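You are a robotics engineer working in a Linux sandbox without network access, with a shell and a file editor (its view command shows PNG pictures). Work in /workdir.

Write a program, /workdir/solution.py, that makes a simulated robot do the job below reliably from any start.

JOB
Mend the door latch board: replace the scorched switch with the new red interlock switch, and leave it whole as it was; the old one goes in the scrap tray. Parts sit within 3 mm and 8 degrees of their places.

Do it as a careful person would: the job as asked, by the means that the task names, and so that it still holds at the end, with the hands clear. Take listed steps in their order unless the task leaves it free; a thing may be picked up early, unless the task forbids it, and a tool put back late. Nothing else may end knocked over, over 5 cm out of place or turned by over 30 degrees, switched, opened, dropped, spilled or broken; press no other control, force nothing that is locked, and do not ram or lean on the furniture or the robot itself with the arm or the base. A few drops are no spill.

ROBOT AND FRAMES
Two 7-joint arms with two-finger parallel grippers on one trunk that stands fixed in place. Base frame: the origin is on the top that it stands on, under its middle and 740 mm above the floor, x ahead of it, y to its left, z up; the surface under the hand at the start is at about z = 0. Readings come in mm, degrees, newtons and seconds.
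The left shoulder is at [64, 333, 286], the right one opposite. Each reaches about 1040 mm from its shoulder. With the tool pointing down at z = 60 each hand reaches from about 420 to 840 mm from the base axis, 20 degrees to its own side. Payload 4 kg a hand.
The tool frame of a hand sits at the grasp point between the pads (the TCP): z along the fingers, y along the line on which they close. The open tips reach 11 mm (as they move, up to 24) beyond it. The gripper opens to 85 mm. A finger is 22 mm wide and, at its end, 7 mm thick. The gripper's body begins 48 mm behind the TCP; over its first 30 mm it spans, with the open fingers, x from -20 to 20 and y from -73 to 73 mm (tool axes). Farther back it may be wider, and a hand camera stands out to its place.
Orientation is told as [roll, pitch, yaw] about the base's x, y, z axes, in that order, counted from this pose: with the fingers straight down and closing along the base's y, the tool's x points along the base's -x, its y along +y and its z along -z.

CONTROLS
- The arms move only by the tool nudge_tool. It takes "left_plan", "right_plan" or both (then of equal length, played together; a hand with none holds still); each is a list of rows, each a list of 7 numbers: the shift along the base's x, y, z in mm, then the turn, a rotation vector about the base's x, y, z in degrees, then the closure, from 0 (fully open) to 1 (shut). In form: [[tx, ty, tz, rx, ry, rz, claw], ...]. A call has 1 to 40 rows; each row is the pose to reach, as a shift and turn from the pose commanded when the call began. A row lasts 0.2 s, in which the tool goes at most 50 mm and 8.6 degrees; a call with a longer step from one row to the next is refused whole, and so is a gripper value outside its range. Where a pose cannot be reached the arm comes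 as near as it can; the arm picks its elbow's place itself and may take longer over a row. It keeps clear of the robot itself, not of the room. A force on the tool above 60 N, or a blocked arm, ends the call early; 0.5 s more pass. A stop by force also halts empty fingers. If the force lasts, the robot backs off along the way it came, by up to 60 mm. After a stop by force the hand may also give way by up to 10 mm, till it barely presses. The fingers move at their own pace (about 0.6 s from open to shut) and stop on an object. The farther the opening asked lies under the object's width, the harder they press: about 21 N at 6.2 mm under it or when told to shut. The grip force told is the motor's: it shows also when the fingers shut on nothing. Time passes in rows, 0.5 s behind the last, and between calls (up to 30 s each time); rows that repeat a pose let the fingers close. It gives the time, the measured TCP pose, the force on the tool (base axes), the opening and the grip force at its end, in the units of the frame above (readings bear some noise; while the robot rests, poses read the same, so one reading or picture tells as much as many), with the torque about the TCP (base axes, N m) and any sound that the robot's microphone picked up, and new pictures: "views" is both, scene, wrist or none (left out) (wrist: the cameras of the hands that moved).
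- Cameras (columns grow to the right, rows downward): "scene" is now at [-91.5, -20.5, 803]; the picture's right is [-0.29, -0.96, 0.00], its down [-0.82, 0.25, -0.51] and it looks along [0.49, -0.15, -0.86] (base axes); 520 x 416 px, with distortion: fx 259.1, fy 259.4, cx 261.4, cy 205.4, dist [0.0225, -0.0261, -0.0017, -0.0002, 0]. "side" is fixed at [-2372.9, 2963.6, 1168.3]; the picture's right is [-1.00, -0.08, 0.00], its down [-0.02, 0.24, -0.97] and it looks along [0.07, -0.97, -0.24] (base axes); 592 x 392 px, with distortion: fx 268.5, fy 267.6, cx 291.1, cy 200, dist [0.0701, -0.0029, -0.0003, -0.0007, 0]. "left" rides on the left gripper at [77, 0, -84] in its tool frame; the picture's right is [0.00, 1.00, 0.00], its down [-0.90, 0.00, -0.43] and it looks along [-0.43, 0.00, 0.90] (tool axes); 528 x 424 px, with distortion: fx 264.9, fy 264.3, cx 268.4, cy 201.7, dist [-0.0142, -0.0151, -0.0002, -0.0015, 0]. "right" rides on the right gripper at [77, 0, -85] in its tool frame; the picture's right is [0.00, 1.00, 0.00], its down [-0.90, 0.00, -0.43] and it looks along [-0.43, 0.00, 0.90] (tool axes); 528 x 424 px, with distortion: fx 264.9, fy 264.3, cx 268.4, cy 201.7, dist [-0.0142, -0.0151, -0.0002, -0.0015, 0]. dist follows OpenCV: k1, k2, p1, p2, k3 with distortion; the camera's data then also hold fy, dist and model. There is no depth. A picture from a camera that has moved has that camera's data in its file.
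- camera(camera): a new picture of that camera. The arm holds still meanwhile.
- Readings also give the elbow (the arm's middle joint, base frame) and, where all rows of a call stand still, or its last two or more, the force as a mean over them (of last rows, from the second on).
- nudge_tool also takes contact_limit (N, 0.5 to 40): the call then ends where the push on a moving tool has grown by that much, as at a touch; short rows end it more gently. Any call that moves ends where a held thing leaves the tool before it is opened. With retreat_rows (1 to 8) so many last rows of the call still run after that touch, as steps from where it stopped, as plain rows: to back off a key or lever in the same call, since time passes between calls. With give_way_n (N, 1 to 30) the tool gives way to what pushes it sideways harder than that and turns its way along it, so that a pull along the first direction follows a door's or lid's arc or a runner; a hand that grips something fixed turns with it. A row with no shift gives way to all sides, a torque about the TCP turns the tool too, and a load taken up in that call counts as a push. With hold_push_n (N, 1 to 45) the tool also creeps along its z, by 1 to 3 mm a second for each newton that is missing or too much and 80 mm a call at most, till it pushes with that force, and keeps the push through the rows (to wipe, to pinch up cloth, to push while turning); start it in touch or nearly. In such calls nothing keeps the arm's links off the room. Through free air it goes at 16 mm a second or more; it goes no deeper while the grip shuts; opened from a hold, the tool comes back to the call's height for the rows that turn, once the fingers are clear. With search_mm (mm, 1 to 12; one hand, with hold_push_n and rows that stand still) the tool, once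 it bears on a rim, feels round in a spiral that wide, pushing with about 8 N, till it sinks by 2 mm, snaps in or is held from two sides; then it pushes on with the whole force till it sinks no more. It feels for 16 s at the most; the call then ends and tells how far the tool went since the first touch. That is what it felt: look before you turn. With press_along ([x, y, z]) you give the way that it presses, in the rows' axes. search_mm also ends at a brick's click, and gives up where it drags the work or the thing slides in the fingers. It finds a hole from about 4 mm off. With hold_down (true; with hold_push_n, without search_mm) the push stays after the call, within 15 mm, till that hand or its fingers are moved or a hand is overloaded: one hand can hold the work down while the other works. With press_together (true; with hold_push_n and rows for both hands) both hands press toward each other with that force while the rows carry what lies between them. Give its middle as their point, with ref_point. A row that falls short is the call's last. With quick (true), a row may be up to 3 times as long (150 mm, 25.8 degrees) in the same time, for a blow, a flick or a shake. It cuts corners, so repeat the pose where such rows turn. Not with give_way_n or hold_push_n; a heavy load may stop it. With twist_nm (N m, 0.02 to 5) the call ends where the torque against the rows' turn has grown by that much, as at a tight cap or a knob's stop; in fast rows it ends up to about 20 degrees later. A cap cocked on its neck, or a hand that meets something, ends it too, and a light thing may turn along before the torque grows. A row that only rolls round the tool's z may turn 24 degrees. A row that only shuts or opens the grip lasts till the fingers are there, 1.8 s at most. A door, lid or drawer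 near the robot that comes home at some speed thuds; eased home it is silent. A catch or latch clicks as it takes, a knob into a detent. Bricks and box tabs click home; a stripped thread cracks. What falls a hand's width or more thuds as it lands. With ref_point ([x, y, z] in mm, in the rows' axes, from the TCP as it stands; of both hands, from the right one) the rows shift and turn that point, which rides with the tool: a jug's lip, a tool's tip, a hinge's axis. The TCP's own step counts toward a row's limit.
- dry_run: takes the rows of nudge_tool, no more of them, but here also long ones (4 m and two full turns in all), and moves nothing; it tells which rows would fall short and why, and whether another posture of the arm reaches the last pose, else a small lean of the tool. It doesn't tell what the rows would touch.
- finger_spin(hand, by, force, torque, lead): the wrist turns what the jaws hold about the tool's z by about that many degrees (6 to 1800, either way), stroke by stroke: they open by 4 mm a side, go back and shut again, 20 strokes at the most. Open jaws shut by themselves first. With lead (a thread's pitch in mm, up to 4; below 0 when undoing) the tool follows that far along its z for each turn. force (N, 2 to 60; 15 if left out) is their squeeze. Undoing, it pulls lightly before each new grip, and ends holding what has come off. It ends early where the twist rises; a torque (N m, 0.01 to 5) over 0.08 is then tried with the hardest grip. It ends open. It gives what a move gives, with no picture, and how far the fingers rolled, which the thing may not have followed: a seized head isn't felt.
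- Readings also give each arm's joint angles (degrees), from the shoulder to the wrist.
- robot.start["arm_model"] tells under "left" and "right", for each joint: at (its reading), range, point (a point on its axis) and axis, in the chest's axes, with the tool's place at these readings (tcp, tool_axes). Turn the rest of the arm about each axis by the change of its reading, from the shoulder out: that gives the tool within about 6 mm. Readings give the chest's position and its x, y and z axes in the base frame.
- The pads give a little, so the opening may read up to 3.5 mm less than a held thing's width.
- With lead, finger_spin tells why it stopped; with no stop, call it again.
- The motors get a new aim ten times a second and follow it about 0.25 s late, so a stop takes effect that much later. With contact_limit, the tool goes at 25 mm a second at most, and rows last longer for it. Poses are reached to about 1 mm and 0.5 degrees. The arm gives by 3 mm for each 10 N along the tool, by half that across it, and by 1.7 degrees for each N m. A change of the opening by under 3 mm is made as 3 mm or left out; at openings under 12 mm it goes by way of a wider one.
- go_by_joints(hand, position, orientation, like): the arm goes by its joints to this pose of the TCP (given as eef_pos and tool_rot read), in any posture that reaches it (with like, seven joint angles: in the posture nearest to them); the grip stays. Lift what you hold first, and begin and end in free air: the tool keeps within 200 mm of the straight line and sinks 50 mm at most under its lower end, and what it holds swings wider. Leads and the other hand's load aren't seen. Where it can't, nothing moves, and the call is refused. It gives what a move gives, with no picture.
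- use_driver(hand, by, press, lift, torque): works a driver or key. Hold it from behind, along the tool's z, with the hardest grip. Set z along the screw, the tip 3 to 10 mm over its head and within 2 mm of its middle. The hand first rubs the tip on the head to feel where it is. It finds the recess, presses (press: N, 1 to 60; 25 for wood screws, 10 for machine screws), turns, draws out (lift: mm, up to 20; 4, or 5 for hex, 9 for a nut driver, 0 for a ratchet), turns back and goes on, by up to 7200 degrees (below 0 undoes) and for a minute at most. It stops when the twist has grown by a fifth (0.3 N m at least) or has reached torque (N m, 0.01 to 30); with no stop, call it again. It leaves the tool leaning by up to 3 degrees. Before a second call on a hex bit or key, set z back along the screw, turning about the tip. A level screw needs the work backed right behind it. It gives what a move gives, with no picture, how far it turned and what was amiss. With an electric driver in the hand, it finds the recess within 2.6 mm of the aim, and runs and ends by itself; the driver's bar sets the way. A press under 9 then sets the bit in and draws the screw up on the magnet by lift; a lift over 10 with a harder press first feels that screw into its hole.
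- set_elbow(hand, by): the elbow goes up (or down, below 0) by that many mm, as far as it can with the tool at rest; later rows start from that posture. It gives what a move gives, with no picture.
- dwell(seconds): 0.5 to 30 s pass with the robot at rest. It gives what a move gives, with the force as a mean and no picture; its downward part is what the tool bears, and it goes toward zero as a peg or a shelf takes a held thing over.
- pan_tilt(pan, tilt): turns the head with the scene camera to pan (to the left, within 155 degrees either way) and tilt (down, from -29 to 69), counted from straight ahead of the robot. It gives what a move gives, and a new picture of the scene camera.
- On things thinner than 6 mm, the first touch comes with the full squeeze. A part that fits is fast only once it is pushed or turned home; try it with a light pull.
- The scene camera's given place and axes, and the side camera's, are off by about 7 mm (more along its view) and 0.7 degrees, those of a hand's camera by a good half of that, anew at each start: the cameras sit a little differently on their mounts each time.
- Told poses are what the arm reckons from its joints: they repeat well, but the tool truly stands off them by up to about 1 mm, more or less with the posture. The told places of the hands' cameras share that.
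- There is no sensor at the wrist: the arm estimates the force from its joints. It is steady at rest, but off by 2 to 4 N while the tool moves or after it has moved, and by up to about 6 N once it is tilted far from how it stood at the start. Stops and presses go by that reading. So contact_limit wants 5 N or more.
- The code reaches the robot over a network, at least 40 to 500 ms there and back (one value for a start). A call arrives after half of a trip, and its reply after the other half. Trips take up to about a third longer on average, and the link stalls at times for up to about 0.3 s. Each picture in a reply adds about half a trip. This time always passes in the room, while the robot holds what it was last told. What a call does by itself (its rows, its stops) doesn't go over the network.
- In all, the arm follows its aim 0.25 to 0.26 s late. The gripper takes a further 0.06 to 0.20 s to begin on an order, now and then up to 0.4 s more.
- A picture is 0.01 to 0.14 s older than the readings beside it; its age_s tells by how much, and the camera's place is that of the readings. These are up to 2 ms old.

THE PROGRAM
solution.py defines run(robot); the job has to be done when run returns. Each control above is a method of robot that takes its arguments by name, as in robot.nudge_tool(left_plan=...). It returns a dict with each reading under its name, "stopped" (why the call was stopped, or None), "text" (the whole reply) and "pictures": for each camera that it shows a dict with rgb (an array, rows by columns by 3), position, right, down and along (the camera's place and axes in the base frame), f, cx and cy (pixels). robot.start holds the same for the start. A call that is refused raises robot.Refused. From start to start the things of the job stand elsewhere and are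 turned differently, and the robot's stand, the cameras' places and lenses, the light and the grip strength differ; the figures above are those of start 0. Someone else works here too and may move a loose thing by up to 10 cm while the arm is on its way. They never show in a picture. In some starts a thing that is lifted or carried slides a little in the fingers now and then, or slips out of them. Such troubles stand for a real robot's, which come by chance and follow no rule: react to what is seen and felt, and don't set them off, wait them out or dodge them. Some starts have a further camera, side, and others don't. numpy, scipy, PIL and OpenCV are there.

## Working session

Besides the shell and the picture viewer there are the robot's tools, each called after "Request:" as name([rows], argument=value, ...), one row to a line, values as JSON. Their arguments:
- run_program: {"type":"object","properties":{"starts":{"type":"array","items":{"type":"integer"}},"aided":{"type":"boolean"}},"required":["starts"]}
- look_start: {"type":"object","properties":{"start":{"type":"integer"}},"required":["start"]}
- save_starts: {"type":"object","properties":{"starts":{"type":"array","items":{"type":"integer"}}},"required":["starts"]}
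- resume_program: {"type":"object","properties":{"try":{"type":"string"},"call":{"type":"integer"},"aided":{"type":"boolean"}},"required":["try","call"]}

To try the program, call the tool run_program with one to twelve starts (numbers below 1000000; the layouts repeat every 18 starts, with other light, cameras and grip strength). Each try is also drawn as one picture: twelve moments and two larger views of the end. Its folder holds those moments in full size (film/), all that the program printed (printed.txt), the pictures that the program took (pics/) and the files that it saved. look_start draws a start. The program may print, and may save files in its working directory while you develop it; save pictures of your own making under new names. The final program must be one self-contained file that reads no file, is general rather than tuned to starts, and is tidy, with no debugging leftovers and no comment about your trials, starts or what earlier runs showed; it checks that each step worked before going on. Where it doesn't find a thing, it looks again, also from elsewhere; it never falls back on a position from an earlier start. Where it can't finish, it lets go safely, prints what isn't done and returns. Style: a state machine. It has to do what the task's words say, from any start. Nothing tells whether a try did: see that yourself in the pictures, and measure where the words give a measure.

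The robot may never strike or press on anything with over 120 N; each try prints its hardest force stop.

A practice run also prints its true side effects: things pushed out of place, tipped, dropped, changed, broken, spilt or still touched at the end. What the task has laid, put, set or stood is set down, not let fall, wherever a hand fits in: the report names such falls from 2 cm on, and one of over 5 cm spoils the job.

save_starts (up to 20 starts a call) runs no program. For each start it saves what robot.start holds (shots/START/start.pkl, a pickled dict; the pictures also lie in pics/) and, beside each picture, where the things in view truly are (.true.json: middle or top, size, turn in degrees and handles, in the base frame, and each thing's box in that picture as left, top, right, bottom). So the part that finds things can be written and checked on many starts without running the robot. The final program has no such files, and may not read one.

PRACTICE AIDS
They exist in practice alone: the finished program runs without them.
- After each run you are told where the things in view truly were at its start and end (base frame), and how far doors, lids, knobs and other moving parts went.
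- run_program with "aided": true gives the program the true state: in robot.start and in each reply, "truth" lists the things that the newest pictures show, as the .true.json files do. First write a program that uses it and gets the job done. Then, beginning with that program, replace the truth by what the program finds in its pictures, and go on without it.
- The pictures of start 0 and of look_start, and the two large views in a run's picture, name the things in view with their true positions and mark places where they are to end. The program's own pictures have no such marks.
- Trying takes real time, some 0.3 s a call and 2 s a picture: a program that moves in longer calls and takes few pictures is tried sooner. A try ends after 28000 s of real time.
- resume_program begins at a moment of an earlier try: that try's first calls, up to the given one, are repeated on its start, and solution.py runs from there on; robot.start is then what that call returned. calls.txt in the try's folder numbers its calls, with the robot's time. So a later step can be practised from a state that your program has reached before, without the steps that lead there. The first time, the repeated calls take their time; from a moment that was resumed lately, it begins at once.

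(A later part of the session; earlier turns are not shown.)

```bash
cd /workdir && ls && ls src dev && wc -l src/* && cat build.sh && ls runs | tail -20
```

```text
__pycache__
build.sh
dev
pics
runs
shots
solution.py
src
start0
view
dev:
at.sh
base.py
cam0.py
debug.py
kin0.py
lg.sh
lib0.py
m0.pkl
m1.pkl
mont.py
scn_gallery.py
show.py
slides.py
src_v1
stats.py
sum.py
t1.py
t10.py
t2.py
t3.py
t4.py
t5.py
t6.py
t7.py
t8.py
t9.py
tab.py
tail_survey.py
truth.py
vv.py
x0.npy

src:
a_geometry.py
b_seeing.py
c_things.py
d_arm.py
e_room.py
f_job.py
  118 src/a_geometry.py
  223 src/b_seeing.py
  265 src/c_things.py
  327 src/d_arm.py
  192 src/e_room.py
  547 src/f_job.py
 1672 total
#!/bin/bash
cd /workdir; cat src/[a-z]_*.py > solution.py
[ "$1" = final ] || cat dev/debug.py >> solution.py
[ -f dev/scn_$1.py ] && cat dev/scn_$1.py >> solution.py
python3 -m py_compile solution.py && wc -l solution.py
014_start7
014_start8
014_start9
015_start18
015_start19
015_start20
015_start21
015_start22
015_start23
015_start24
015_start25
015_start26
015_start27
015_start28
015_start29
016_start15
017_start27
018_start11
018_start17
018_start8
```

```bash
cd /workdir && cat src/a_*.py src/b_*.py
```

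```text
"""Mends the microwave door latch board.

The two retainer caps and the keeper bar are taken off and laid aside, the scorched
switch goes into the scrap tray, the red switch goes onto its pins, and bar and caps
are put back. Everything is found with the hand cameras. One arm works at a time while
the other stands folded over its base. Lengths are in mm, angles in degrees.
"""
import copy
import itertools
from dataclasses import dataclass
from enum import Enum, auto
from typing import Callable

import cv2
import numpy as np
from scipy.optimize import least_squares
from scipy.spatial.transform import Rotation


class Trouble(Exception):
    """A step did not work; the job looks at things afresh and goes on from there."""


# --------------------------------------------------------------------------- geometry

UP = np.array([0.0, 0.0, 1.0])
FINGERS_DOWN = np.diag([-1.0, 1.0, -1.0])
FULL_OPENING = 85.3
TIP_REACH = 24.4            # nearly shut fingertips beyond the TCP
PAD_HALF_WIDTH = 11.0


def first(pair):
    return pair[0]


def wrap(angle):
    return (angle + 180.0) % 360.0 - 180.0


def turn(vector):
    return Rotation.from_rotvec(vector, degrees=True).as_matrix()


def turn_vector(matrix):
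    return Rotation.from_matrix(matrix).as_rotvec(degrees=True)


def heading(angle):
    return np.array([np.cos(np.radians(angle)), np.sin(np.radians(angle)), 0.0])


def bearing(vector):
    return np.degrees(np.arctan2(vector[1], vector[0]))


def flat_distance(a, b):
    return np.linalg.norm((np.asarray(a) - b)[..., :2], axis=-1)


def flat_grid(xs, ys, z):
    return np.array([(x, y, z) for x in xs for y in ys], float)


class Pose:
    """A place p and axes R. Yaw is about the vertical, tilt about the pose's own y."""

    def __init__(self, p=(0.0, 0.0, 0.0), R=None):
        self.p = np.array(p, float)
        self.R = np.eye(3) if R is None else R

    @classmethod
    def of_thing(cls, p, yaw=0.0, tilt=0.0):
        return cls(p, turn([0, 0, yaw]) @ turn([0, tilt, 0]))

    @classmethod
    def of_tool(cls, p, yaw, tilt=0.0):
        return cls(p, cls.of_thing(p, yaw, tilt).R @ FINGERS_DOWN)

    def __matmul__(self, other):
        return Pose(self.apply(other.p), self.R @ other.R)

    def apply(self, points):
        return np.asarray(points, float) @ self.R.T + self.p

    def local(self, points):
        return (np.asarray(points, float) - self.p) @ self.R

    def inverse(self):
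        return Pose(-self.p @ self.R, self.R.T)

    def shifted(self, shift):
        return Pose(self.p + shift, self.R)

    def turned(self, yaw):
        return Pose(self.p, turn(yaw * UP) @ self.R)

    def at_height(self, z):
        return Pose([self.p[0], self.p[1], z], self.R)

    def toward(self, other, share):
        rotation = turn(share * turn_vector(other.R @ self.R.T))
        return Pose(self.p + share * (other.p - self.p), rotation @ self.R)

    def apart(self, other):
        """The distance and the angle to another pose."""
        return np.linalg.norm(other.p - self.p), np.linalg.norm(turn_vector(other.R @ self.R.T))

    def is_near(self, other, distance, angle):
        return np.all(np.less(self.apart(other), (distance, angle)))

    @property
    def yaw(self):
        return bearing(self.R[:, 1]) - 90.0

    @property
    def tilt(self):
        return np.degrees(np.arctan(-self.R[2, 0] / self.R[2, 2]))


# ----------------------------------------------------------------------------- seeing

MAT_COLOUR = np.array([0.726, 1.0, 0.86], np.float32)      # the green mat in white light
COLOURS = {     # bounds on log(red / green), log(blue / green) and log(brightness)
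    "green": ((-0.7, -0.45, -9), (-0.15, 0.05, 9)),
    "white": ((-0.14, -0.25, 0.0), (0.16, 0.2, 9)),
    "dark": ((-0.14, -0.25, -9), (0.2, 0.35, -0.1)),
    "yellow": ((-0.05, -3.0, -9), (0.36, -0.5, 9)),
    "gold": ((-0.05, -3.0, -9), (0.45, -0.28, 9)),
    "orange": ((0.36, -3.0, -9), (3.0, -0.26, 9)),
    "red": ((0.25, -0.26, -9), (3.0, 0.4, 9)),
    "blue": ((-3.0, 0.25, -9), (0.0, 3.0, 9)),
}


class View:
    """One picture of a hand camera, balanced on the mat's colour."""

    def __init__(self, picture, tool, opening, mount):
        axes = np.array([picture["right"], picture["down"], picture["along"]]).T
        self.camera = Pose(picture["position"], Rotation.from_matrix(axes).as_matrix()) @ mount
        self.tool = tool
        self.focal = np.array([picture["f"], picture.get("fy", picture["f"])])
        self.centre = np.array([picture["cx"], picture["cy"]])
        self.distortion = picture.get("dist", np.zeros(5))
        self.clear = np.ones(picture["rgb"].shape[:2], np.float32)
        for finger in finger_corners(opening):
            self.hide(tool.apply(finger))
        rgb = cv2.GaussianBlur(picture["rgb"].astype(np.float32), (0, 0), 0.7) + 4.0
        self.rgb = rgb / self.mat_colour(rgb) * MAT_COLOUR
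        red, green, blue = np.log(self.rgb).transpose(2, 0, 1)
        self.tones = np.dstack([red - green, blue - green, green])

    def mat_colour(self, rgb):
        """The mat is the greenest wide thing in a picture."""
        pixels = rgb[::3, ::3][self.clear[::3, ::3] > 0]
        greenness = np.log(pixels[:, 1] / pixels[:, 0])
        mat = pixels[np.abs(greenness - np.percentile(greenness, 88) + 0.03) < 0.08]
        return np.median(mat, axis=0)

    def project(self, points, camera=None):
        local = (camera or self.camera).local(points)
        x, y = np.moveaxis(local[..., :2] / np.maximum(local[..., 2:], 10.0), -1, 0)
        k1, k2, p1, p2, k3 = self.distortion
        r2 = np.minimum(x * x + y * y, 2.0)
        gain = 1 + r2 * (k1 + r2 * (k2 + r2 * k3)) + 2 * (p1 * y + p2 * x) * (r2 < 2.0)
        return np.stack([x * gain + p2 * r2, y * gain + p1 * r2], axis=-1) * self.focal + self.centre

    def hide(self, corners, margin=3):
        """Leaves out of account what the convex solid with these corners covers."""
        hull = cv2.convexHull(np.clip(self.project(corners), -9999, 9999).astype(np.int32))
        cv2.fillConvexPoly(self.clear, hull, 0.0)
        cv2.polylines(self.clear, [hull], True, 0.0, 2 * margin)

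    def without(self, solids):
        """This view with some more solids hidden."""
        view = copy.copy(self)
        view.clear = self.clear.copy()
        for corners in solids:
            view.hide(corners)
        return view

    def faces(self, point, normal):
        """Whether a surface with this normal shows itself to the camera."""
        sight = self.camera.p - point
        return sight @ normal > 0.2 * np.linalg.norm(sight)

    def colour(self, name):
        low, high = COLOURS[name]
        return cv2.inRange(self.tones, low, high).astype(np.float32) / 255.0

    def votes(self, colour, pixels):
        """At each pixel 1 for the colour, -1 for another and 0 where nothing is seen."""
        return sample((2.0 * self.colour(colour) - 1.0) * self.clear, pixels)

    def share(self, colour, points):
        """How much of what is seen at these points has the colour."""
        pixels = self.project(points)
        seen = sample(self.clear, pixels)
        return (sample(self.colour(colour), pixels) * seen).sum() / max(seen.sum(), 1.0)


def finger_corners(opening):
    """The corners of convex solids that hold the fingers and the palm, in the tool frame."""
    gap = opening / 2.0 + 1.0
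    tip = TIP_REACH - 13.5 * (opening / FULL_OPENING) ** 2.5
    finger = [(11, gap, tip), (11, gap + 6, tip), (13, gap, tip - 65), (13, gap + 22, tip - 42)]
    link = [(15, gap + 8, tip - 45), (15, gap + 26, tip - 42), (20, 12, -70), (20, 66, -75)]
    solids = [[(x * front, y * side, z) for x, y, z in corners for front in (-1, 1)]
              for corners in (finger, link) for side in (-1, 1)]
    return np.array(solids, float)


def sample(image, pixels, interpolation=cv2.INTER_LINEAR):
    """The picture's values at these pixels; 0 outside it."""
    grid = np.clip(pixels, -9, 9999).astype(np.float32)
    return cv2.remap(image, grid if grid.ndim == 3 else grid[None], None,
                     interpolation).reshape(grid.shape[:-1])


def grid_points(centre, radius, step, z):
    """A level square lattice; rows run along y, columns along x."""
    offsets = np.arange(-int(radius / step), int(radius / step) + 1) * step
    x, y = np.meshgrid(centre[0] + offsets, centre[1] + offsets)
    return np.dstack([x, y, np.full_like(x, z)])


def inside(points, rectangle):
    x_low, x_high, y_low, y_high = rectangle
    x, y = points[..., 0], points[..., 1]
    return (x >= x_low) & (x <= x_high) & (y >= y_low) & (y <= y_high)


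@dataclass(frozen=True)
class Patch:
    """A level area of a thing or round it that has a colour, or with weight < 0 has not."""
    colour: str
    weight: float
    rectangle: tuple
    hole: tuple = (1, 0, 1, 0)

    def covers(self, points):
        return inside(points, self.rectangle) & ~inside(points, self.hole)


def spot(views, shape, centre, radius, floor=0.0, allowed=None):
    """The best match of a shape's colour pattern, seen from above: its score and its pose."""
    reach = max(np.hypot(*np.abs(patch.rectangle).reshape(2, 2).max(1)) for patch in shape.patches)
    points = grid_points(centre, radius + reach, shape.grain, floor + shape.pattern_height)
    pixels = [view.project(points) for view in views]
    seen = np.maximum(sum(sample(view.clear, at) for view, at in zip(views, pixels)), 1.0)
    votes = {colour: sum(view.votes(colour, at) for view, at in zip(views, pixels)) / seen
             for colour in {patch.colour for patch in shape.patches}}
    barred = flat_distance(points, centre) > radius
    if allowed:
        barred |= ~allowed(points)
    best = (-np.inf, None)
    for yaw in shape.search_yaws:
        local = Pose.of_thing((0, 0, 0), yaw).local(grid_points((0, 0), reach, shape.grain, 0))
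        score = 0.0
        for patch in shape.patches:
            kernel = patch.covers(local).astype(np.float32)
            score += cv2.filter2D(votes[patch.colour], -1, kernel * patch.weight / kernel.sum())
        score[barred] = -np.inf
        index = np.unravel_index(score.argmax(), score.shape)
        if score[index] > best[0]:
            best = (score[index], Pose.of_thing(points[index] - shape.pattern_height * UP, yaw))
    return best


class Outline:
    """Points along a shape's silhouette in a view, and the picture's edge next to each."""

    def __init__(self, view, shape, pose, camera, reach):
        self.view = view
        corners = view.project(pose.apply(shape.corners), camera)
        hull = cv2.convexHull(corners.astype(np.float32), returnPoints=False).ravel()
        hull = np.r_[hull, hull[0]]
        sides = np.diff(corners[hull], axis=0)
        run = np.r_[0.0, np.cumsum(np.linalg.norm(sides, axis=1))]
        marks = np.linspace(0.0, run[-1], 201)[1:-1]
        points = np.stack([np.interp(marks, run, column) for column in shape.corners[hull].T], axis=1)
        normals = sides[np.searchsorted(run, marks) - 1] @ [[0, -1], [1, 0]]
        normals /= np.linalg.norm(normals, axis=1, keepdims=True)
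        pixels = view.project(pose.apply(points), camera)
        seen = sample(view.clear, pixels) > 0.99

        across = np.arange(-reach - 1.0, reach + 1.01, 0.25)
        lines = pixels[:, None] + across[:, None] * normals[:, None]
        profiles = sample(shape.contrast(view), lines, cv2.INTER_CUBIC)
        unhidden = sample(view.clear, lines) > 0.99
        fall = (profiles[:, :-4] - profiles[:, 4:]) * unhidden[:, :-4] * unhidden[:, 4:]
        peak = np.clip(fall.argmax(axis=1), 2, fall.shape[1] - 3)
        before, top, after = (fall[np.arange(len(peak)), peak + k] for k in (-2, 0, 2))
        offset = across[peak + 2] + 0.25 * (before - after) / np.minimum(before - 2 * top + after, -1e-6)
        found = seen & (top > shape.least_edge) & (top >= np.maximum(before, after))

        self.seen = points[seen]
        self.points, self.normals = points[found], normals[found]
        self.edges = (pixels + offset[:, None] * normals)[found]

    def misses(self, pose, camera):
        """By how many pixels the silhouette lies outside the edges."""
        return ((self.view.project(pose.apply(self.points), camera) - self.edges) * self.normals).sum(1)


@dataclass
class Fit:
    pose: Pose
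    mount: Pose         # the correction found for the camera's place
    support: float      # the share of the visible silhouette that lies on an edge


def fit_outline(views, shape, pose, spread, axes=np.eye(3), mount_spread=(0,) * 6, reaches=(8, 4, 2, 2)):
    """Shifts and turns a shape, about `axes` and within `spread`, till it matches the views."""
    scale = np.r_[spread, mount_spread, 0.4]
    free = np.flatnonzero(scale)

    def unpack(values):
        change = np.zeros(len(scale))
        change[free] = values * scale[free]
        moved = Pose(pose.p + axes @ change[:3], turn(axes @ change[3:6]) @ pose.R)
        return moved, Pose(change[6:9], turn(change[9:12])), change[12]

    def misses(values):
        moved, mount, swell = unpack(values)
        return np.concatenate([line.misses(moved, line.view.camera @ mount) + swell for line in lines])

    values = np.zeros(len(free))
    for reach in reaches:
        moved, mount, _ = unpack(values)
        lines = [Outline(view, shape, moved, view.camera @ mount, reach) for view in views]
        values = least_squares(lambda v: np.r_[misses(v), v * np.r_[np.full(len(v) - 1, 0.3), 1.0]],
                               values, loss="cauchy", f_scale=0.2 * reach, max_nfev=25).x
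    seen = np.vstack([line.seen for line in lines])
    met = np.vstack([line.points for line in lines])[np.abs(misses(values)) < 0.8]
    support = len(met) / max(len(seen), 40)
    if shape.ends_from:
        ends_met, ends_seen = ((np.abs(points[:, 0]) > shape.ends_from).sum() for points in (met, seen))
        support = min(support, 0.25 + ends_met / max(ends_seen, 6))
    return Fit(*unpack(values)[:2], support)
```

```bash
cd /workdir && cat src/c_*.py src/d_*.py
```

```text
# ----------------------------------------------------------------------------- things

def block(length, width, bottom, top, radius=0.0):
    """The corners of an upright block with rounded upright edges."""
    angles = np.arange(7.5, 360.0, 15.0) if radius else np.arange(45.0, 360.0, 90.0)
    ring = np.array([np.sign(heading(angle)) * [length / 2 - radius, width / 2 - radius, 0]
                     + radius * heading(angle) for angle in angles])
    return np.vstack([ring + z * UP for z in {bottom, top}])


def lightness(view):
    return (view.rgb.mean(axis=2) / 2.0) ** 2


def redness(view):
    red, green = view.rgb[..., 0], view.rgb[..., 1]
    return 2.0 * (red - green) / (red + green + 0.2)


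def yellowness(view):
    red, blue = view.rgb[..., 0], view.rgb[..., 2]
    return 2.0 * (red - blue) / (red + blue + 0.2)


def drabness(view):
    return redness(view) - 0.6 * view.tones[..., 2]


@dataclass(frozen=True, eq=False)
class Shape:
    """What a kind of thing looks like. Its frame lies in the middle of its underside."""
    corners: np.ndarray         # of the solid whose silhouette is fitted
    contrast: Callable          # a picture in which the thing is lighter than what is round it
    least_edge: float
    patches: tuple              # its colour pattern from above
    pattern_height: float
    grain: float                # the step in which the pattern is sought
    search_yaws: range
    end_mark: tuple = None      # a colour and points that tell one end from the other
    ends_from: float = None     # a slender thing matches only if its ends, beyond this x, do


PLATE_TOP, TRAY_FLOOR = 19.0, 4.0
BOARD = Shape(
    block(163.0, 76.2, PLATE_TOP, PLATE_TOP), lightness, 0.025,
    (Patch("white", 0.45, (-79, 79, -36, 36), (-79, 79, -18, 18)),
     Patch("dark", 0.25, (-90, 90, -48, 48), (-83, 83, -40, 40)),
     Patch("green", 0.3, (-122, 122, -82, 82), (-106, 106, -68, 68))),
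    PLATE_TOP, 3.0, range(0, 180, 5),
    ("blue", flat_grid(range(34, 47, 2), range(-8, 19, 2), 29.0)))
TRAY = Shape(
    block(120.0, 90.0, 24.0, 24.0, 12.0), yellowness, 0.08,
    (Patch("yellow", 0.6, (-55, 55, -40, 40)),
     Patch("yellow", -0.4, (-80, 80, -65, 65), (-66, 66, -51, 51))),
    14.0, 3.0, range(0, 180, 5))
LEAFLET = Shape(
    np.array([(x, y, z) for x in (-210, 210) for y, z in ((0, 0), (134, 265), (200, 0))], float),
    lightness, 0.05,
    (Patch("white", 0.25, (-205, 205, 4, 24)),
     Patch("green", -0.25, (-205, 205, 4, 24)),
     Patch("green", 0.3, (-210, 210, -20, -4)),
     Patch("green", 0.2, (-245, 245, -4, 20), (-218, 218, -4, 20))),
    0.0, 5.0, range(0, 360, 3))
SWITCH = Shape(
    block(16.0, 28.0, 0.0, 10.3, 1.5), redness, 0.08,
    (Patch("red", 0.6, (-7, 7, -13, 13)),
     Patch("red", -0.4, (-17, 17, -23, 23), (-11, 11, -17, 17))),
    7.0, 1.5, range(0, 180, 10),
    ("gold", flat_grid(np.arange(-5, 5.1, 0.5), range(17, 22), 5.0)))
BAR = Shape(
    block(158.0, 16.0, 0.0, 10.0, 4.0), drabness, 0.06,
    (Patch("dark", 0.5, (-76, 76, -6, 6)),
     Patch("dark", -0.3, (-76, 76, -22, 22), (-76, 76, -13, 13)),
     Patch("dark", -0.2, (-96, 96, -8, 8), (-84, 84, -8, 8))),
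    7.0, 2.0, range(0, 180, 3), ends_from=77.0)
CAP = Shape(
    block(18.0, 18.0, 0.0, 15.0, 9.0), redness, 0.08,
    (Patch("orange", 0.6, (-7, 7, -7, 7)),
     Patch("orange", -0.4, (-21, 21, -21, 21), (-15, 15, -15, 15))),
    8.0, 1.5, range(1))

SEAT_LINE = 4.5     # posts and switches stand this far off the white plate's middle
BOARD_BOXES = [     # x, y, length, width, top: base, plate, ribs; switch, ramp, collar, post
    (0, SEAT_LINE, 180, 100, 16), (0, 0, 163, 76, PLATE_TOP), (0, -13, 96, 3, 24),
    *[(side * x, *rest) for side in (-1, 1) for x, *rest in (
        (39, 8.5, 20, 36, 29.3), (44, -27, 32, 9, 29), (68, SEAT_LINE, 16, 16, 29.3),
        (68, SEAT_LINE, 6, 6, 48))]]
BOARD_RIMS = [      # the base's dark edges, which look like the bar
    block(180.0, width, 0.0, 16.0) + [0, y, 0] for y, width in ((47.0, 15.0), (-42.5, 6.0))]
TRAY_BOXES = [(0, 0, 120, 90, TRAY_FLOOR), (-58, 0, 4, 90, 24), (58, 0, 4, 90, 24),
              (0, -43, 120, 4, 24), (0, 43, 120, 4, 24)]


class Place(Enum):
    BOARD = auto()      # on its pins or posts
    HAND = auto()
    LOOSE = auto()
    TRAY = auto()


class Thing:
    """Something on the table, and where it was last seen."""

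    def __init__(self, name, shape, boxes):
        self.name, self.shape = name, shape
        boxes = np.array(boxes, float)      # the room it takes up; the first spans the others
        self.middles = boxes[:, [0, 1, 4]] * [1.0, 1.0, 0.5]
        self.halves = boxes[:, 2:] / 2.0
        self.pose = None
        self.lost = True

    def lose(self):
        self.lost = True

    def gap(self, points):
        outside = np.abs(self.pose.local(points)[..., None, :] - self.middles) - self.halves
        return np.linalg.norm(np.maximum(outside, 0.0), axis=-1).min(axis=-1)

    def is_under(self, point):
        return self.gap(point * [1.0, 1.0, 0.0]) < 0.01

    def solid(self, top=None):
        length, width, height = 2.0 * self.halves[0]
        return self.pose.apply(block(length, width, 0.0, top or height) + self.middles[0] * [1, 1, 0])


@dataclass(frozen=True, eq=False)
class Hold:
    """A way to take a part and put it down again."""
    taking: Pose        # the tool's pose in the part's frame
    putting: Pose       # the tool's pose in the level frame on which the part is put
    width: float


FINGER_PLAY = 10.0          # the fingers come down this much wider than a part
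TILTS = (0, 12, -12, 24, -24)
TURNING_TILT = -28.0        # a hand that takes a part so can lean a quarter turn the other way
QUARTER_TURNS = (np.eye(3), turn([90, 0, 0]), turn([0, 90, 0]))


def finger_sweep(width):
    """Points in the room that the fingers need to come down and close, in the tool frame."""
    return np.array([(x, side * y, TIP_REACH - back)
                     for back in (0, 12, 25, 40) for side in (-1, 1) for x in np.linspace(-11, 11, 5)
                     for y in width / 2 + np.linspace(1.0, FINGER_PLAY / 2 + 7 + 0.35 * back, 4)])


class Part(Thing):
    """Something that is taken from the board or put on it."""
    pin_length = None       # how far its pins or posts rise over the seat
    grips = ()              # cost, point, closing axis and width, in its own frame
    tip_gap = 1.8           # between the fingertips and what it rests on
    turns = (0,)            # the turns that leave it the same
    rests = QUARTER_TURNS[:2]
    marks = ()              # colour, points and the way they face: they tell which side is up

    def __init__(self, name, shape, box, place, seat):
        super().__init__(name, shape, [box])
        self.place = place
        self.lost = place is not Place.BOARD
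        self.doubtful = False       # it may lie any way up
        self.seat = Pose(seat)      # in the board's frame
        self.middle = shape.corners.mean(axis=0)

    def lose(self):
        self.place, self.lost, self.doubtful = Place.LOOSE, True, True

    @property
    def centre(self):
        return self.pose.apply(self.middle)

    @property
    def corners(self):
        return self.pose.apply(self.shape.corners)

    @property
    def upright(self):
        return self.pose.R[2, 2] > 0.9999

    def posed(self, centre, axes):
        return Pose(centre - axes @ self.middle, axes)

    def distance_from(self, pose):
        """How far the part's outside is from where it would be in that pose."""
        others = pose.apply(self.shape.corners)
        return np.linalg.norm(self.corners[:, None] - others, axis=2).min(axis=1).max()

    def turns_to_upright(self, axes):
        """The quarter turns that a hand needs to bring the part upright from these axes."""
        if axes[2, 2] > 0.7:
            return 0
        return 1 if max(axes[2] @ heading(90 + yaw) for yaw in self.turns) > 0.7 else 2

    def upmost_axis(self):
        axis = self.pose.R[:, np.abs(self.pose.R[2]).argmax()]
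        return axis * np.sign(axis[2])

    def footing(self, yaw, lean):
        """The frame under the side that faces down once a hand at `yaw` has leaned on by `lean`."""
        if self.upright and not lean:
            return self.pose
        pitch = np.degrees(np.arctan2(self.upmost_axis() @ heading(yaw), self.upmost_axis()[2]))
        frame = Pose.of_thing(self.centre, yaw, pitch - lean)
        return frame @ Pose(frame.local(self.corners)[:, 2].min() * UP)

    def holds(self, gap, turn_over):
        """The holds for which `gap` shows room, each with a cost."""
        holds = []
        tilts = (TURNING_TILT,) if turn_over else TILTS
        for (cost, point, axis, width), sign, tilt in itertools.product(self.grips, (1, -1), tilts):
            closing = sign * self.pose.R @ axis
            if abs(closing[2]) > 0.72:
                continue
            yaw, point = bearing(closing) - 90.0, self.pose.apply(self.middle + point)
            footing = self.footing(yaw, 90.0 * turn_over)
            if turn_over:
                if (self.turns_to_upright(footing.R.T @ self.pose.R)
                        >= self.turns_to_upright(self.pose.R)):
                    continue
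                point = footing.p - heading(yaw) * (PAD_HALF_WIDTH + 1.5)
            half = self.footing(yaw, 0.0).local(self.centre)[2]
            droop = PAD_HALF_WIDTH * abs(np.sin(np.radians(tilt)))
            deepest = max(self.tip_gap + droop - half, half - 14.0)
            for z in np.arange(deepest, droop + 1.5, 1.0):
                tool = Pose.of_tool(point + z * UP, yaw, tilt) @ Pose([0, 0, -TIP_REACH])
                if gap(tool.apply(finger_sweep(width))).min() > 1.2:
                    cost += 1.5 * (tilt / 12.0) ** 2 + 6.0 * abs(closing[2]) + (z - deepest)
                    holds.append((cost, Hold(self.pose.inverse() @ tool,
                                             footing.inverse() @ tool, width)))
                    break
        return holds


class Switch(Part):
    pin_length = 7.0
    grips = ((0, (0, 5, 0), (1, 0, 0), 16.0),       # clear of the plunger
             (0, (0, 0, 0), (0, 0, 1), 10.3), (12, (0, 4, 0), (0, 1, 0), 36.0))
    rests = QUARTER_TURNS

    def __init__(self, name, place):
        super().__init__(name, SWITCH, (0, 4, 20, 36, 10.3), place, (0, SEAT_LINE, PLATE_TOP))


class Bar(Part):
    pin_length = 18.7
    grips = [(abs(x) / 3.0, (x, 0, 0), axis, width) for x in (0, 25, -25, 50, -50)
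             for axis, width in (((0, 1, 0), 16.0), ((0, 0, 1), 10.0))]
    turns = (0, 180)

    def __init__(self):
        super().__init__("keeper bar", BAR, (0, 0, 158, 16, 10), Place.BOARD, (0, SEAT_LINE, 29.3))


class Cap(Part):
    pin_length = 8.0
    grips = [(0, (0, 0, 0), heading(angle), 18.0) for angle in range(0, 180, 30)] + [
        (3, (0, 0, 0), (0, 0, 1), 15.0)]
    tip_gap = 3.0
    turns = range(0, 360, 30)

    def __init__(self, x):
        super().__init__("retainer cap", CAP, (0, 0, 18, 18, 15), Place.BOARD, (x, SEAT_LINE, 40.0))
        self.fast = True        # pushed home on its post


# ------------------------------------------------------------------------------- arms

UPPER_ARM, FOREARM, HAND = 420.8, 314.3, 309.5
HAND_BALLS = np.array([     # the hand's envelope in its tool frame: x, y, z, radius
    [0, 0, -310, 50], [0, 0, -260, 50], [0, 0, -210, 50], [0, 0, -165, 50], [0, 0, -120, 48],
    [0, 0, -75, 42], [0, 35, -45, 27], [0, -35, -45, 27], [67, 0, -90, 30]], float)
FINGER_BALLS = np.array([[0, 15, 3, 20], [0, -15, 3, 20]], float)
MAST_BALLS = np.array([[0, 0, 25, 52], [0, 0, 75, 40], [5, 0, 120, 42], [-55, 0, 125, 45],
                       [-91, -10, 800, 75]]
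                      + [[-10 - 0.1 * z, 0, z, 28] for z in range(160, 760, 40)], float)
HIGH = 400.0                # a TCP height that clears everything on the table
INWARD = 35.0               # an arm folds and unfolds turned this far toward the middle
FOLDED = (-25.0, 40.0, 20.0)        # shoulder, elbow and wrist angles
HALF_FOLDED = (-12.0, 62.0, 58.0)
UNFOLDED = (0.0, 85.0, 95.0)


def gap_between(balls, others):
    distance = np.linalg.norm(balls[:, None, :3] - others[None, :, :3], axis=2)
    return (distance - balls[:, None, 3] - others[None, :, 3]).min()


def balls_along(start, end, radius, count):
    return np.c_[np.linspace(start, end, count), np.full(count, float(radius))]


class Linkage:
    """The kinematics of one arm."""

    def __init__(self, start, side):
        model = start["arm_model"][side]
        chest = Pose(start["chest position"], np.array(start["chest axes"]).T)
        self.at = np.array(model["at"])
        self.limits = np.array(model["range"])
        self.points = chest.apply(model["point"])
        self.axes = np.array(model["axis"]) @ chest.R.T
        self.axes /= np.linalg.norm(self.axes, axis=1, keepdims=True)
        tool_axes = Rotation.from_matrix(np.array(model["tool_axes"]).T).as_matrix()
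        self.tool = chest @ Pose(model["tcp"], tool_axes)
        self.shoulder = np.r_[self.points[0, :2], self.points[1, 2]]
        self.sense = np.sign(self.axes[0, 2])       # the two arms count their turns mirrored

    def forward(self, joints):
        """The tool's pose, and each joint's point and axis."""
        turns = turn(self.axes * (np.asarray(joints) - self.at)[:, None])
        link, points, axes = Pose(), [], []
        for point, axis, rotation in zip(self.points, self.axes, turns):
            points.append(link.apply(point))
            axes.append(link.R @ axis)
            link = link @ Pose(point - rotation @ point, rotation)
        return link @ self.tool, np.array(points), np.array(axes)

    def upright(self, azimuth, bends, roll=0.0):
        """The posture that lies in the vertical plane at this azimuth."""
        shoulder, elbow, wrist = bends
        return np.array([azimuth * self.sense, shoulder, 0, elbow, 0, wrist, roll * self.sense])

    def inverse(self, pose, swing):
        """Joint angles for a tool pose, elbow up and swung aside by `swing`; or None."""
        span = pose.apply([0, 0, -HAND]) - self.shoulder
        length = np.linalg.norm(span)
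        cosine = (length ** 2 - UPPER_ARM ** 2 - FOREARM ** 2) / (2 * UPPER_ARM * FOREARM)
        if not -0.85 < cosine < 1.0:
            return None
        elbow = np.arccos(cosine)
        shoulder = (np.arccos(span[2] / length)
                    - np.arctan2(FOREARM * np.sin(elbow), UPPER_ARM + FOREARM * cosine))
        joints = self.upright(bearing(span), np.degrees([shoulder, elbow, np.pi - shoulder - elbow]),
                              wrap(pose.yaw - bearing(span) - 180.0))
        for _ in range(20):
            joints[2] += np.clip(swing - joints[2], -12.5, 12.5)
            tool, points, axes = self.forward(joints)
            error = np.r_[pose.p - tool.p, 300 * np.radians(turn_vector(pose.R @ tool.R.T))]
            if np.abs(error).max() < 1.0 and joints[2] == swing:
                return wrap(joints)
            jacobian = np.vstack([np.cross(axes, tool.p - points).T, 300 * axes.T])
            jacobian[:, 2] = 0.0
            step = np.degrees(np.linalg.solve(jacobian.T @ jacobian + 30 * np.eye(7),
                                              jacobian.T @ error))
            joints += step / max(1.0, np.abs(step).max() / 25.0)
        return None

    def column_balls(self):
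        return balls_along(self.shoulder * [1, 1, 0], self.shoulder, 58, 7)

    def link_balls(self, joints):
        points = self.forward(joints)[1]
        return np.vstack([balls_along(self.shoulder, points[3], 55, 9),
                          balls_along(points[3], points[5], 48, 7)])


class Arm:
    """One arm: finds postures and ways that keep clear, and moves along them."""

    def __init__(self, robot, side, room):
        self.robot, self.side, self.room = robot, side, room
        self.reading = dict(robot.start)
        self.linkage = Linkage(robot.start, side)
        self.inward = -INWARD * np.sign(self.linkage.shoulder[1])
        other = Linkage(robot.start, "right" if side == "left" else "left")
        self.fixed_balls = np.vstack([MAST_BALLS, other.column_balls(),
                                      other.link_balls(other.upright(-self.inward, FOLDED))])
        self.aim = self.pose            # the commanded pose, as far as it is known
        self.claw = 0.0
        self.load = None                # the part in the fingers
        self.hold = None                # the frame on which it will stand, in the tool's frame
        self.folded = False
        self.mount = Pose()             # how the camera sits off its told place
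        self.calibrated = False

    # readings

    def read(self, name):
        return self.reading[f"{self.side}_{name}"]

    @property
    def pose(self):
        rotation = Rotation.from_euler("xyz", self.read("tool_rot"), degrees=True)
        return Pose(self.read("eef_pos"), rotation.as_matrix() @ FINGERS_DOWN)

    @property
    def joints(self):
        return np.array(self.read("joint angles"))

    @property
    def roll(self):
        return self.joints[6] * self.linkage.sense

    @property
    def opening(self):
        return self.read("opening")

    def look(self):
        picture = self.robot.camera(camera=self.side)["pictures"][self.side]
        return View(picture, self.pose, self.opening, self.mount)

    # planning

    def hand_clearance(self, pose):
        balls = np.vstack([HAND_BALLS, FINGER_BALLS])
        if self.load:
            ends = self.load.shape.corners[self.load.shape.corners[:, 0].argsort()[[0, -1]]]
            balls = np.vstack([balls, balls_along(*self.hold.apply(ends), 10, 5)])
        balls = np.c_[pose.apply(balls[:, :3]), balls[:, 3]]
        return min(gap_between(balls, self.fixed_balls),
                   gap_between(balls, self.linkage.column_balls()),
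                   self.room.leaflet_gap(balls))

    def posture(self, pose):
        """The strain of the easiest posture for a pose, and its joints; (inf, None) if none."""
        best = (np.inf, None)
        hand_gap = self.hand_clearance(pose)
        if hand_gap < 3:
            return best
        for swing in (0.0, 25.0, -25.0, 50.0, -50.0):
            if best[0] < abs(swing) / 50.0 + 0.3:
                break
            joints = self.linkage.inverse(pose, swing)
            if joints is None:
                continue
            slack = np.minimum(joints - self.linkage.limits[:, 0], self.linkage.limits[:, 1] - joints)
            gap = min(hand_gap, gap_between(self.linkage.link_balls(joints), self.fixed_balls))
            if gap < 3 or np.any(slack < [10, 10, 10, 2, 10, 5, 15]) or joints[3] < 14:
                continue
            strain = (abs(swing) / 50.0 + max(0, 35 - gap) / 10.0 + max(0, 55 - slack[6]) / 20.0
                      + max(0, joints[3] - 136) / 3.0 + max(0, 35 - joints[3]) / 10.0
                      + max(0, 18 - abs(joints[5])) / 9.0)
            if strain < best[0]:
                best = (strain, joints)
        return best

    def polar(self, pose, roll_near):
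        """A pose as azimuth and radius from the shoulder, height, wrist roll and tilt."""
        offset = pose.p - self.linkage.shoulder
        roll = roll_near + wrap(pose.yaw - bearing(offset) - 180.0 - roll_near)
        return np.array([bearing(offset), np.hypot(*offset[:2]), pose.p[2], roll, pose.tilt])

    def from_polar(self, polar):
        azimuth, radius, z, roll, tilt = polar
        p = self.linkage.shoulder * [1, 1, 0] + radius * heading(azimuth) + z * UP
        return Pose.of_tool(p, roll + azimuth + 180.0, tilt)

    def sweep(self, start, end):
        """The poses of a move that is straight in polar terms, one to a row."""
        change = np.abs(end - start)
        length = np.linalg.norm([np.radians(change[0]) * max(start[1], end[1]), *change[1:3]])
        angle = np.hypot(end[0] + end[3] - start[0] - start[3], change[4])
        rows = int(max(length / 40.0, angle / 7.5)) + 1
        return [self.from_polar(polar) for polar in np.linspace(start, end, rows + 1)[1:]]

    def route(self, start, end):
        """The poses of a way that keeps the hand clear, going round by one point if it must."""
        ends = min(self.hand_clearance(self.from_polar(polar)) for polar in (start, end))
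        wanted = min(15.0, ends - 3.0)
        azimuths = np.add.outer(np.linspace(start[0], end[0], 3), [-12, 0, 12]).ravel()
        heights = max(start[2], end[2]) + np.array([0, 120, 240])
        detours = [np.array(via) for via in itertools.product(
            azimuths, (270, 350, 430, 510, 590), heights, np.linspace(start[3], end[3], 3), end[4:])]
        weights = np.array([7.0, 1.0, 1.0, 1.0, 1.0])
        detours.sort(key=lambda via: np.linalg.norm((via - start) * weights)
                     + np.linalg.norm((via - end) * weights))
        for via in [None] + detours:
            if via is None:
                poses = self.sweep(start, end)
            elif self.posture(self.from_polar(via))[1] is not None:
                poses = self.sweep(start, via) + self.sweep(via, end)
            else:
                continue
            if all(self.hand_clearance(pose) >= wanted for pose in poses):
                return poses
        raise Trouble(f"the {self.side} hand finds no clear way")

    # moving

    def run_rows(self, poses, **options):
        rows = [[*(pose.p - self.aim.p), *turn_vector(pose.R @ self.aim.R.T), self.claw]
                for pose in poses]
        reply = self.robot.nudge_tool(**{f"{self.side}_plan": np.array(rows).tolist()}, **options)
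        self.reading.update(reply)
        self.aim = self.pose if reply["stopped"] else poses[-1]
        if not options and self.is_at(self.aim):
            self.aim = self.aim.toward(self.pose, 0.3)      # evens out the scatter of single moves
        self.check_load()
        return reply

    def check_load(self):
        if self.load and self.opening < 5.0:
            part, self.load = self.load, None
            part.pose = self.pose @ self.hold
            part.lose()
            raise Trouble(f"the {part.name} slipped out of the fingers")

    def is_at(self, pose):
        return self.pose.is_near(pose, 4.0, 2.0)

    def straight(self, goal, step=35.0, **options):
        """A short straight move in rows of `step` mm."""
        distance, angle = self.aim.apart(goal)
        rows = min(int(max(distance / step, angle / 7.5)) + 1, 40)
        return self.run_rows([self.aim.toward(goal, (row + 1) / rows) for row in range(rows)], **options)

    def feel_in(self):
        """From a touch on the tips of pins, feels round for the holes under a light push."""
        self.run_rows([self.aim] * 2, hold_push_n=9.0, search_mm=4.0, press_along=[0, 0, -1])
        self.aim = self.pose

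    def rise_to(self, z, step=35.0):
        if self.aim.p[2] < z - 1.0:
            self.straight(self.aim.at_height(z), step)

    def by_joints(self, joints, pose=None):
        pose = pose or self.linkage.forward(joints)[0]
        orientation = Rotation.from_matrix(pose.R @ FINGERS_DOWN).as_euler("xyz", degrees=True)
        self.reading.update(self.robot.go_by_joints(
            hand=self.side, position=pose.p.tolist(), orientation=orientation.tolist(),
            like=joints.tolist()))
        self.aim = self.pose
        self.check_load()

    def travel(self, goal):
        """Goes through free air to a pose, and ends in about the posture planned for it."""
        joints = self.posture(goal)[1]
        if joints is None:
            raise Trouble(f"the {self.side} hand cannot reach {goal.p.round()}")
        poses = self.route(self.polar(self.aim, self.roll),
                           self.polar(goal, joints[6] * self.linkage.sense))
        for first in range(0, len(poses), 20):
            leg = poses[first:first + 20]
            self.run_rows(leg)
            if not self.is_at(leg[-1]):
                self.catch_up(leg)
        elbow = self.linkage.forward(joints)[1][3]
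        if (np.linalg.norm(self.read("elbow") - elbow) > 110
                or abs(self.joints[6] - joints[6]) > 40):
            self.by_joints(joints, goal)

    def catch_up(self, leg):
        """Finishes by the joints a leg on which the arm's own choice of posture got stuck."""
        if np.linalg.norm(self.read("contact_force")) > 15:
            raise Trouble(f"the {self.side} hand met something on its way")
        joints = self.posture(leg[-1])[1]
        if joints is None:
            raise Trouble(f"the {self.side} arm got stuck on its way")
        self.by_joints(joints, leg[-1])

    def viewpoints(self, point, z, ahead, count, sway=0.0):
        """Up to `count` poses, turned well apart, from which the camera sees a point."""
        offset = point - self.linkage.shoulder
        azimuth = bearing(offset)
        radius = np.clip(np.hypot(*offset[:2]), 270.0, 700.0 - 0.4 * z)
        centre = self.from_polar([azimuth, radius, z, 0.0, 0.0]).p
        rolls = np.linspace(-135.0, 135.0, 10) * (-1 if self.roll > 0 else 1)
        choices = []
        for roll in rolls:
            turned = Pose.of_thing(centre, azimuth + 180.0 + roll)
            poses = [Pose.of_tool(turned.apply([ahead, side, 0]), turned.yaw) for side in (-sway, sway)]
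            poses = [pose for pose in poses if self.posture(pose)[0] < 3.0]
            if poses:
                choices.append(poses)
        picks = np.unique(np.linspace(0, len(choices) - 1, count).round().astype(int)) if choices else []
        return [choices[pick][-(order % 2)] for order, pick in enumerate(picks)]

    def set_opening(self, width):
        claw = float(np.clip(1.0 - width / FULL_OPENING, 0.0, 1.0))
        if claw != self.claw:
            self.claw = claw
            self.run_rows([self.aim] * 4)

    def fold(self):
        """Lifts the hand clear and folds the arm up over its base."""
        if self.folded:
            return
        azimuth = self.polar(self.pose, 0.0)[0]
        if azimuth / self.inward > 1.0:
            azimuth = self.inward
        self.travel(self.from_polar([azimuth, 310.0, HIGH, np.clip(self.roll, -90, 90), 0.0]))
        self.by_joints(self.linkage.upright(azimuth, HALF_FOLDED, self.roll))
        self.by_joints(self.linkage.upright(self.inward, FOLDED, self.roll))
        self.folded = True

    def unfold(self):
        if self.folded:
            for bends in (HALF_FOLDED, UNFOLDED):
                self.by_joints(self.linkage.upright(self.inward, bends, self.roll))
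            self.folded = False
```

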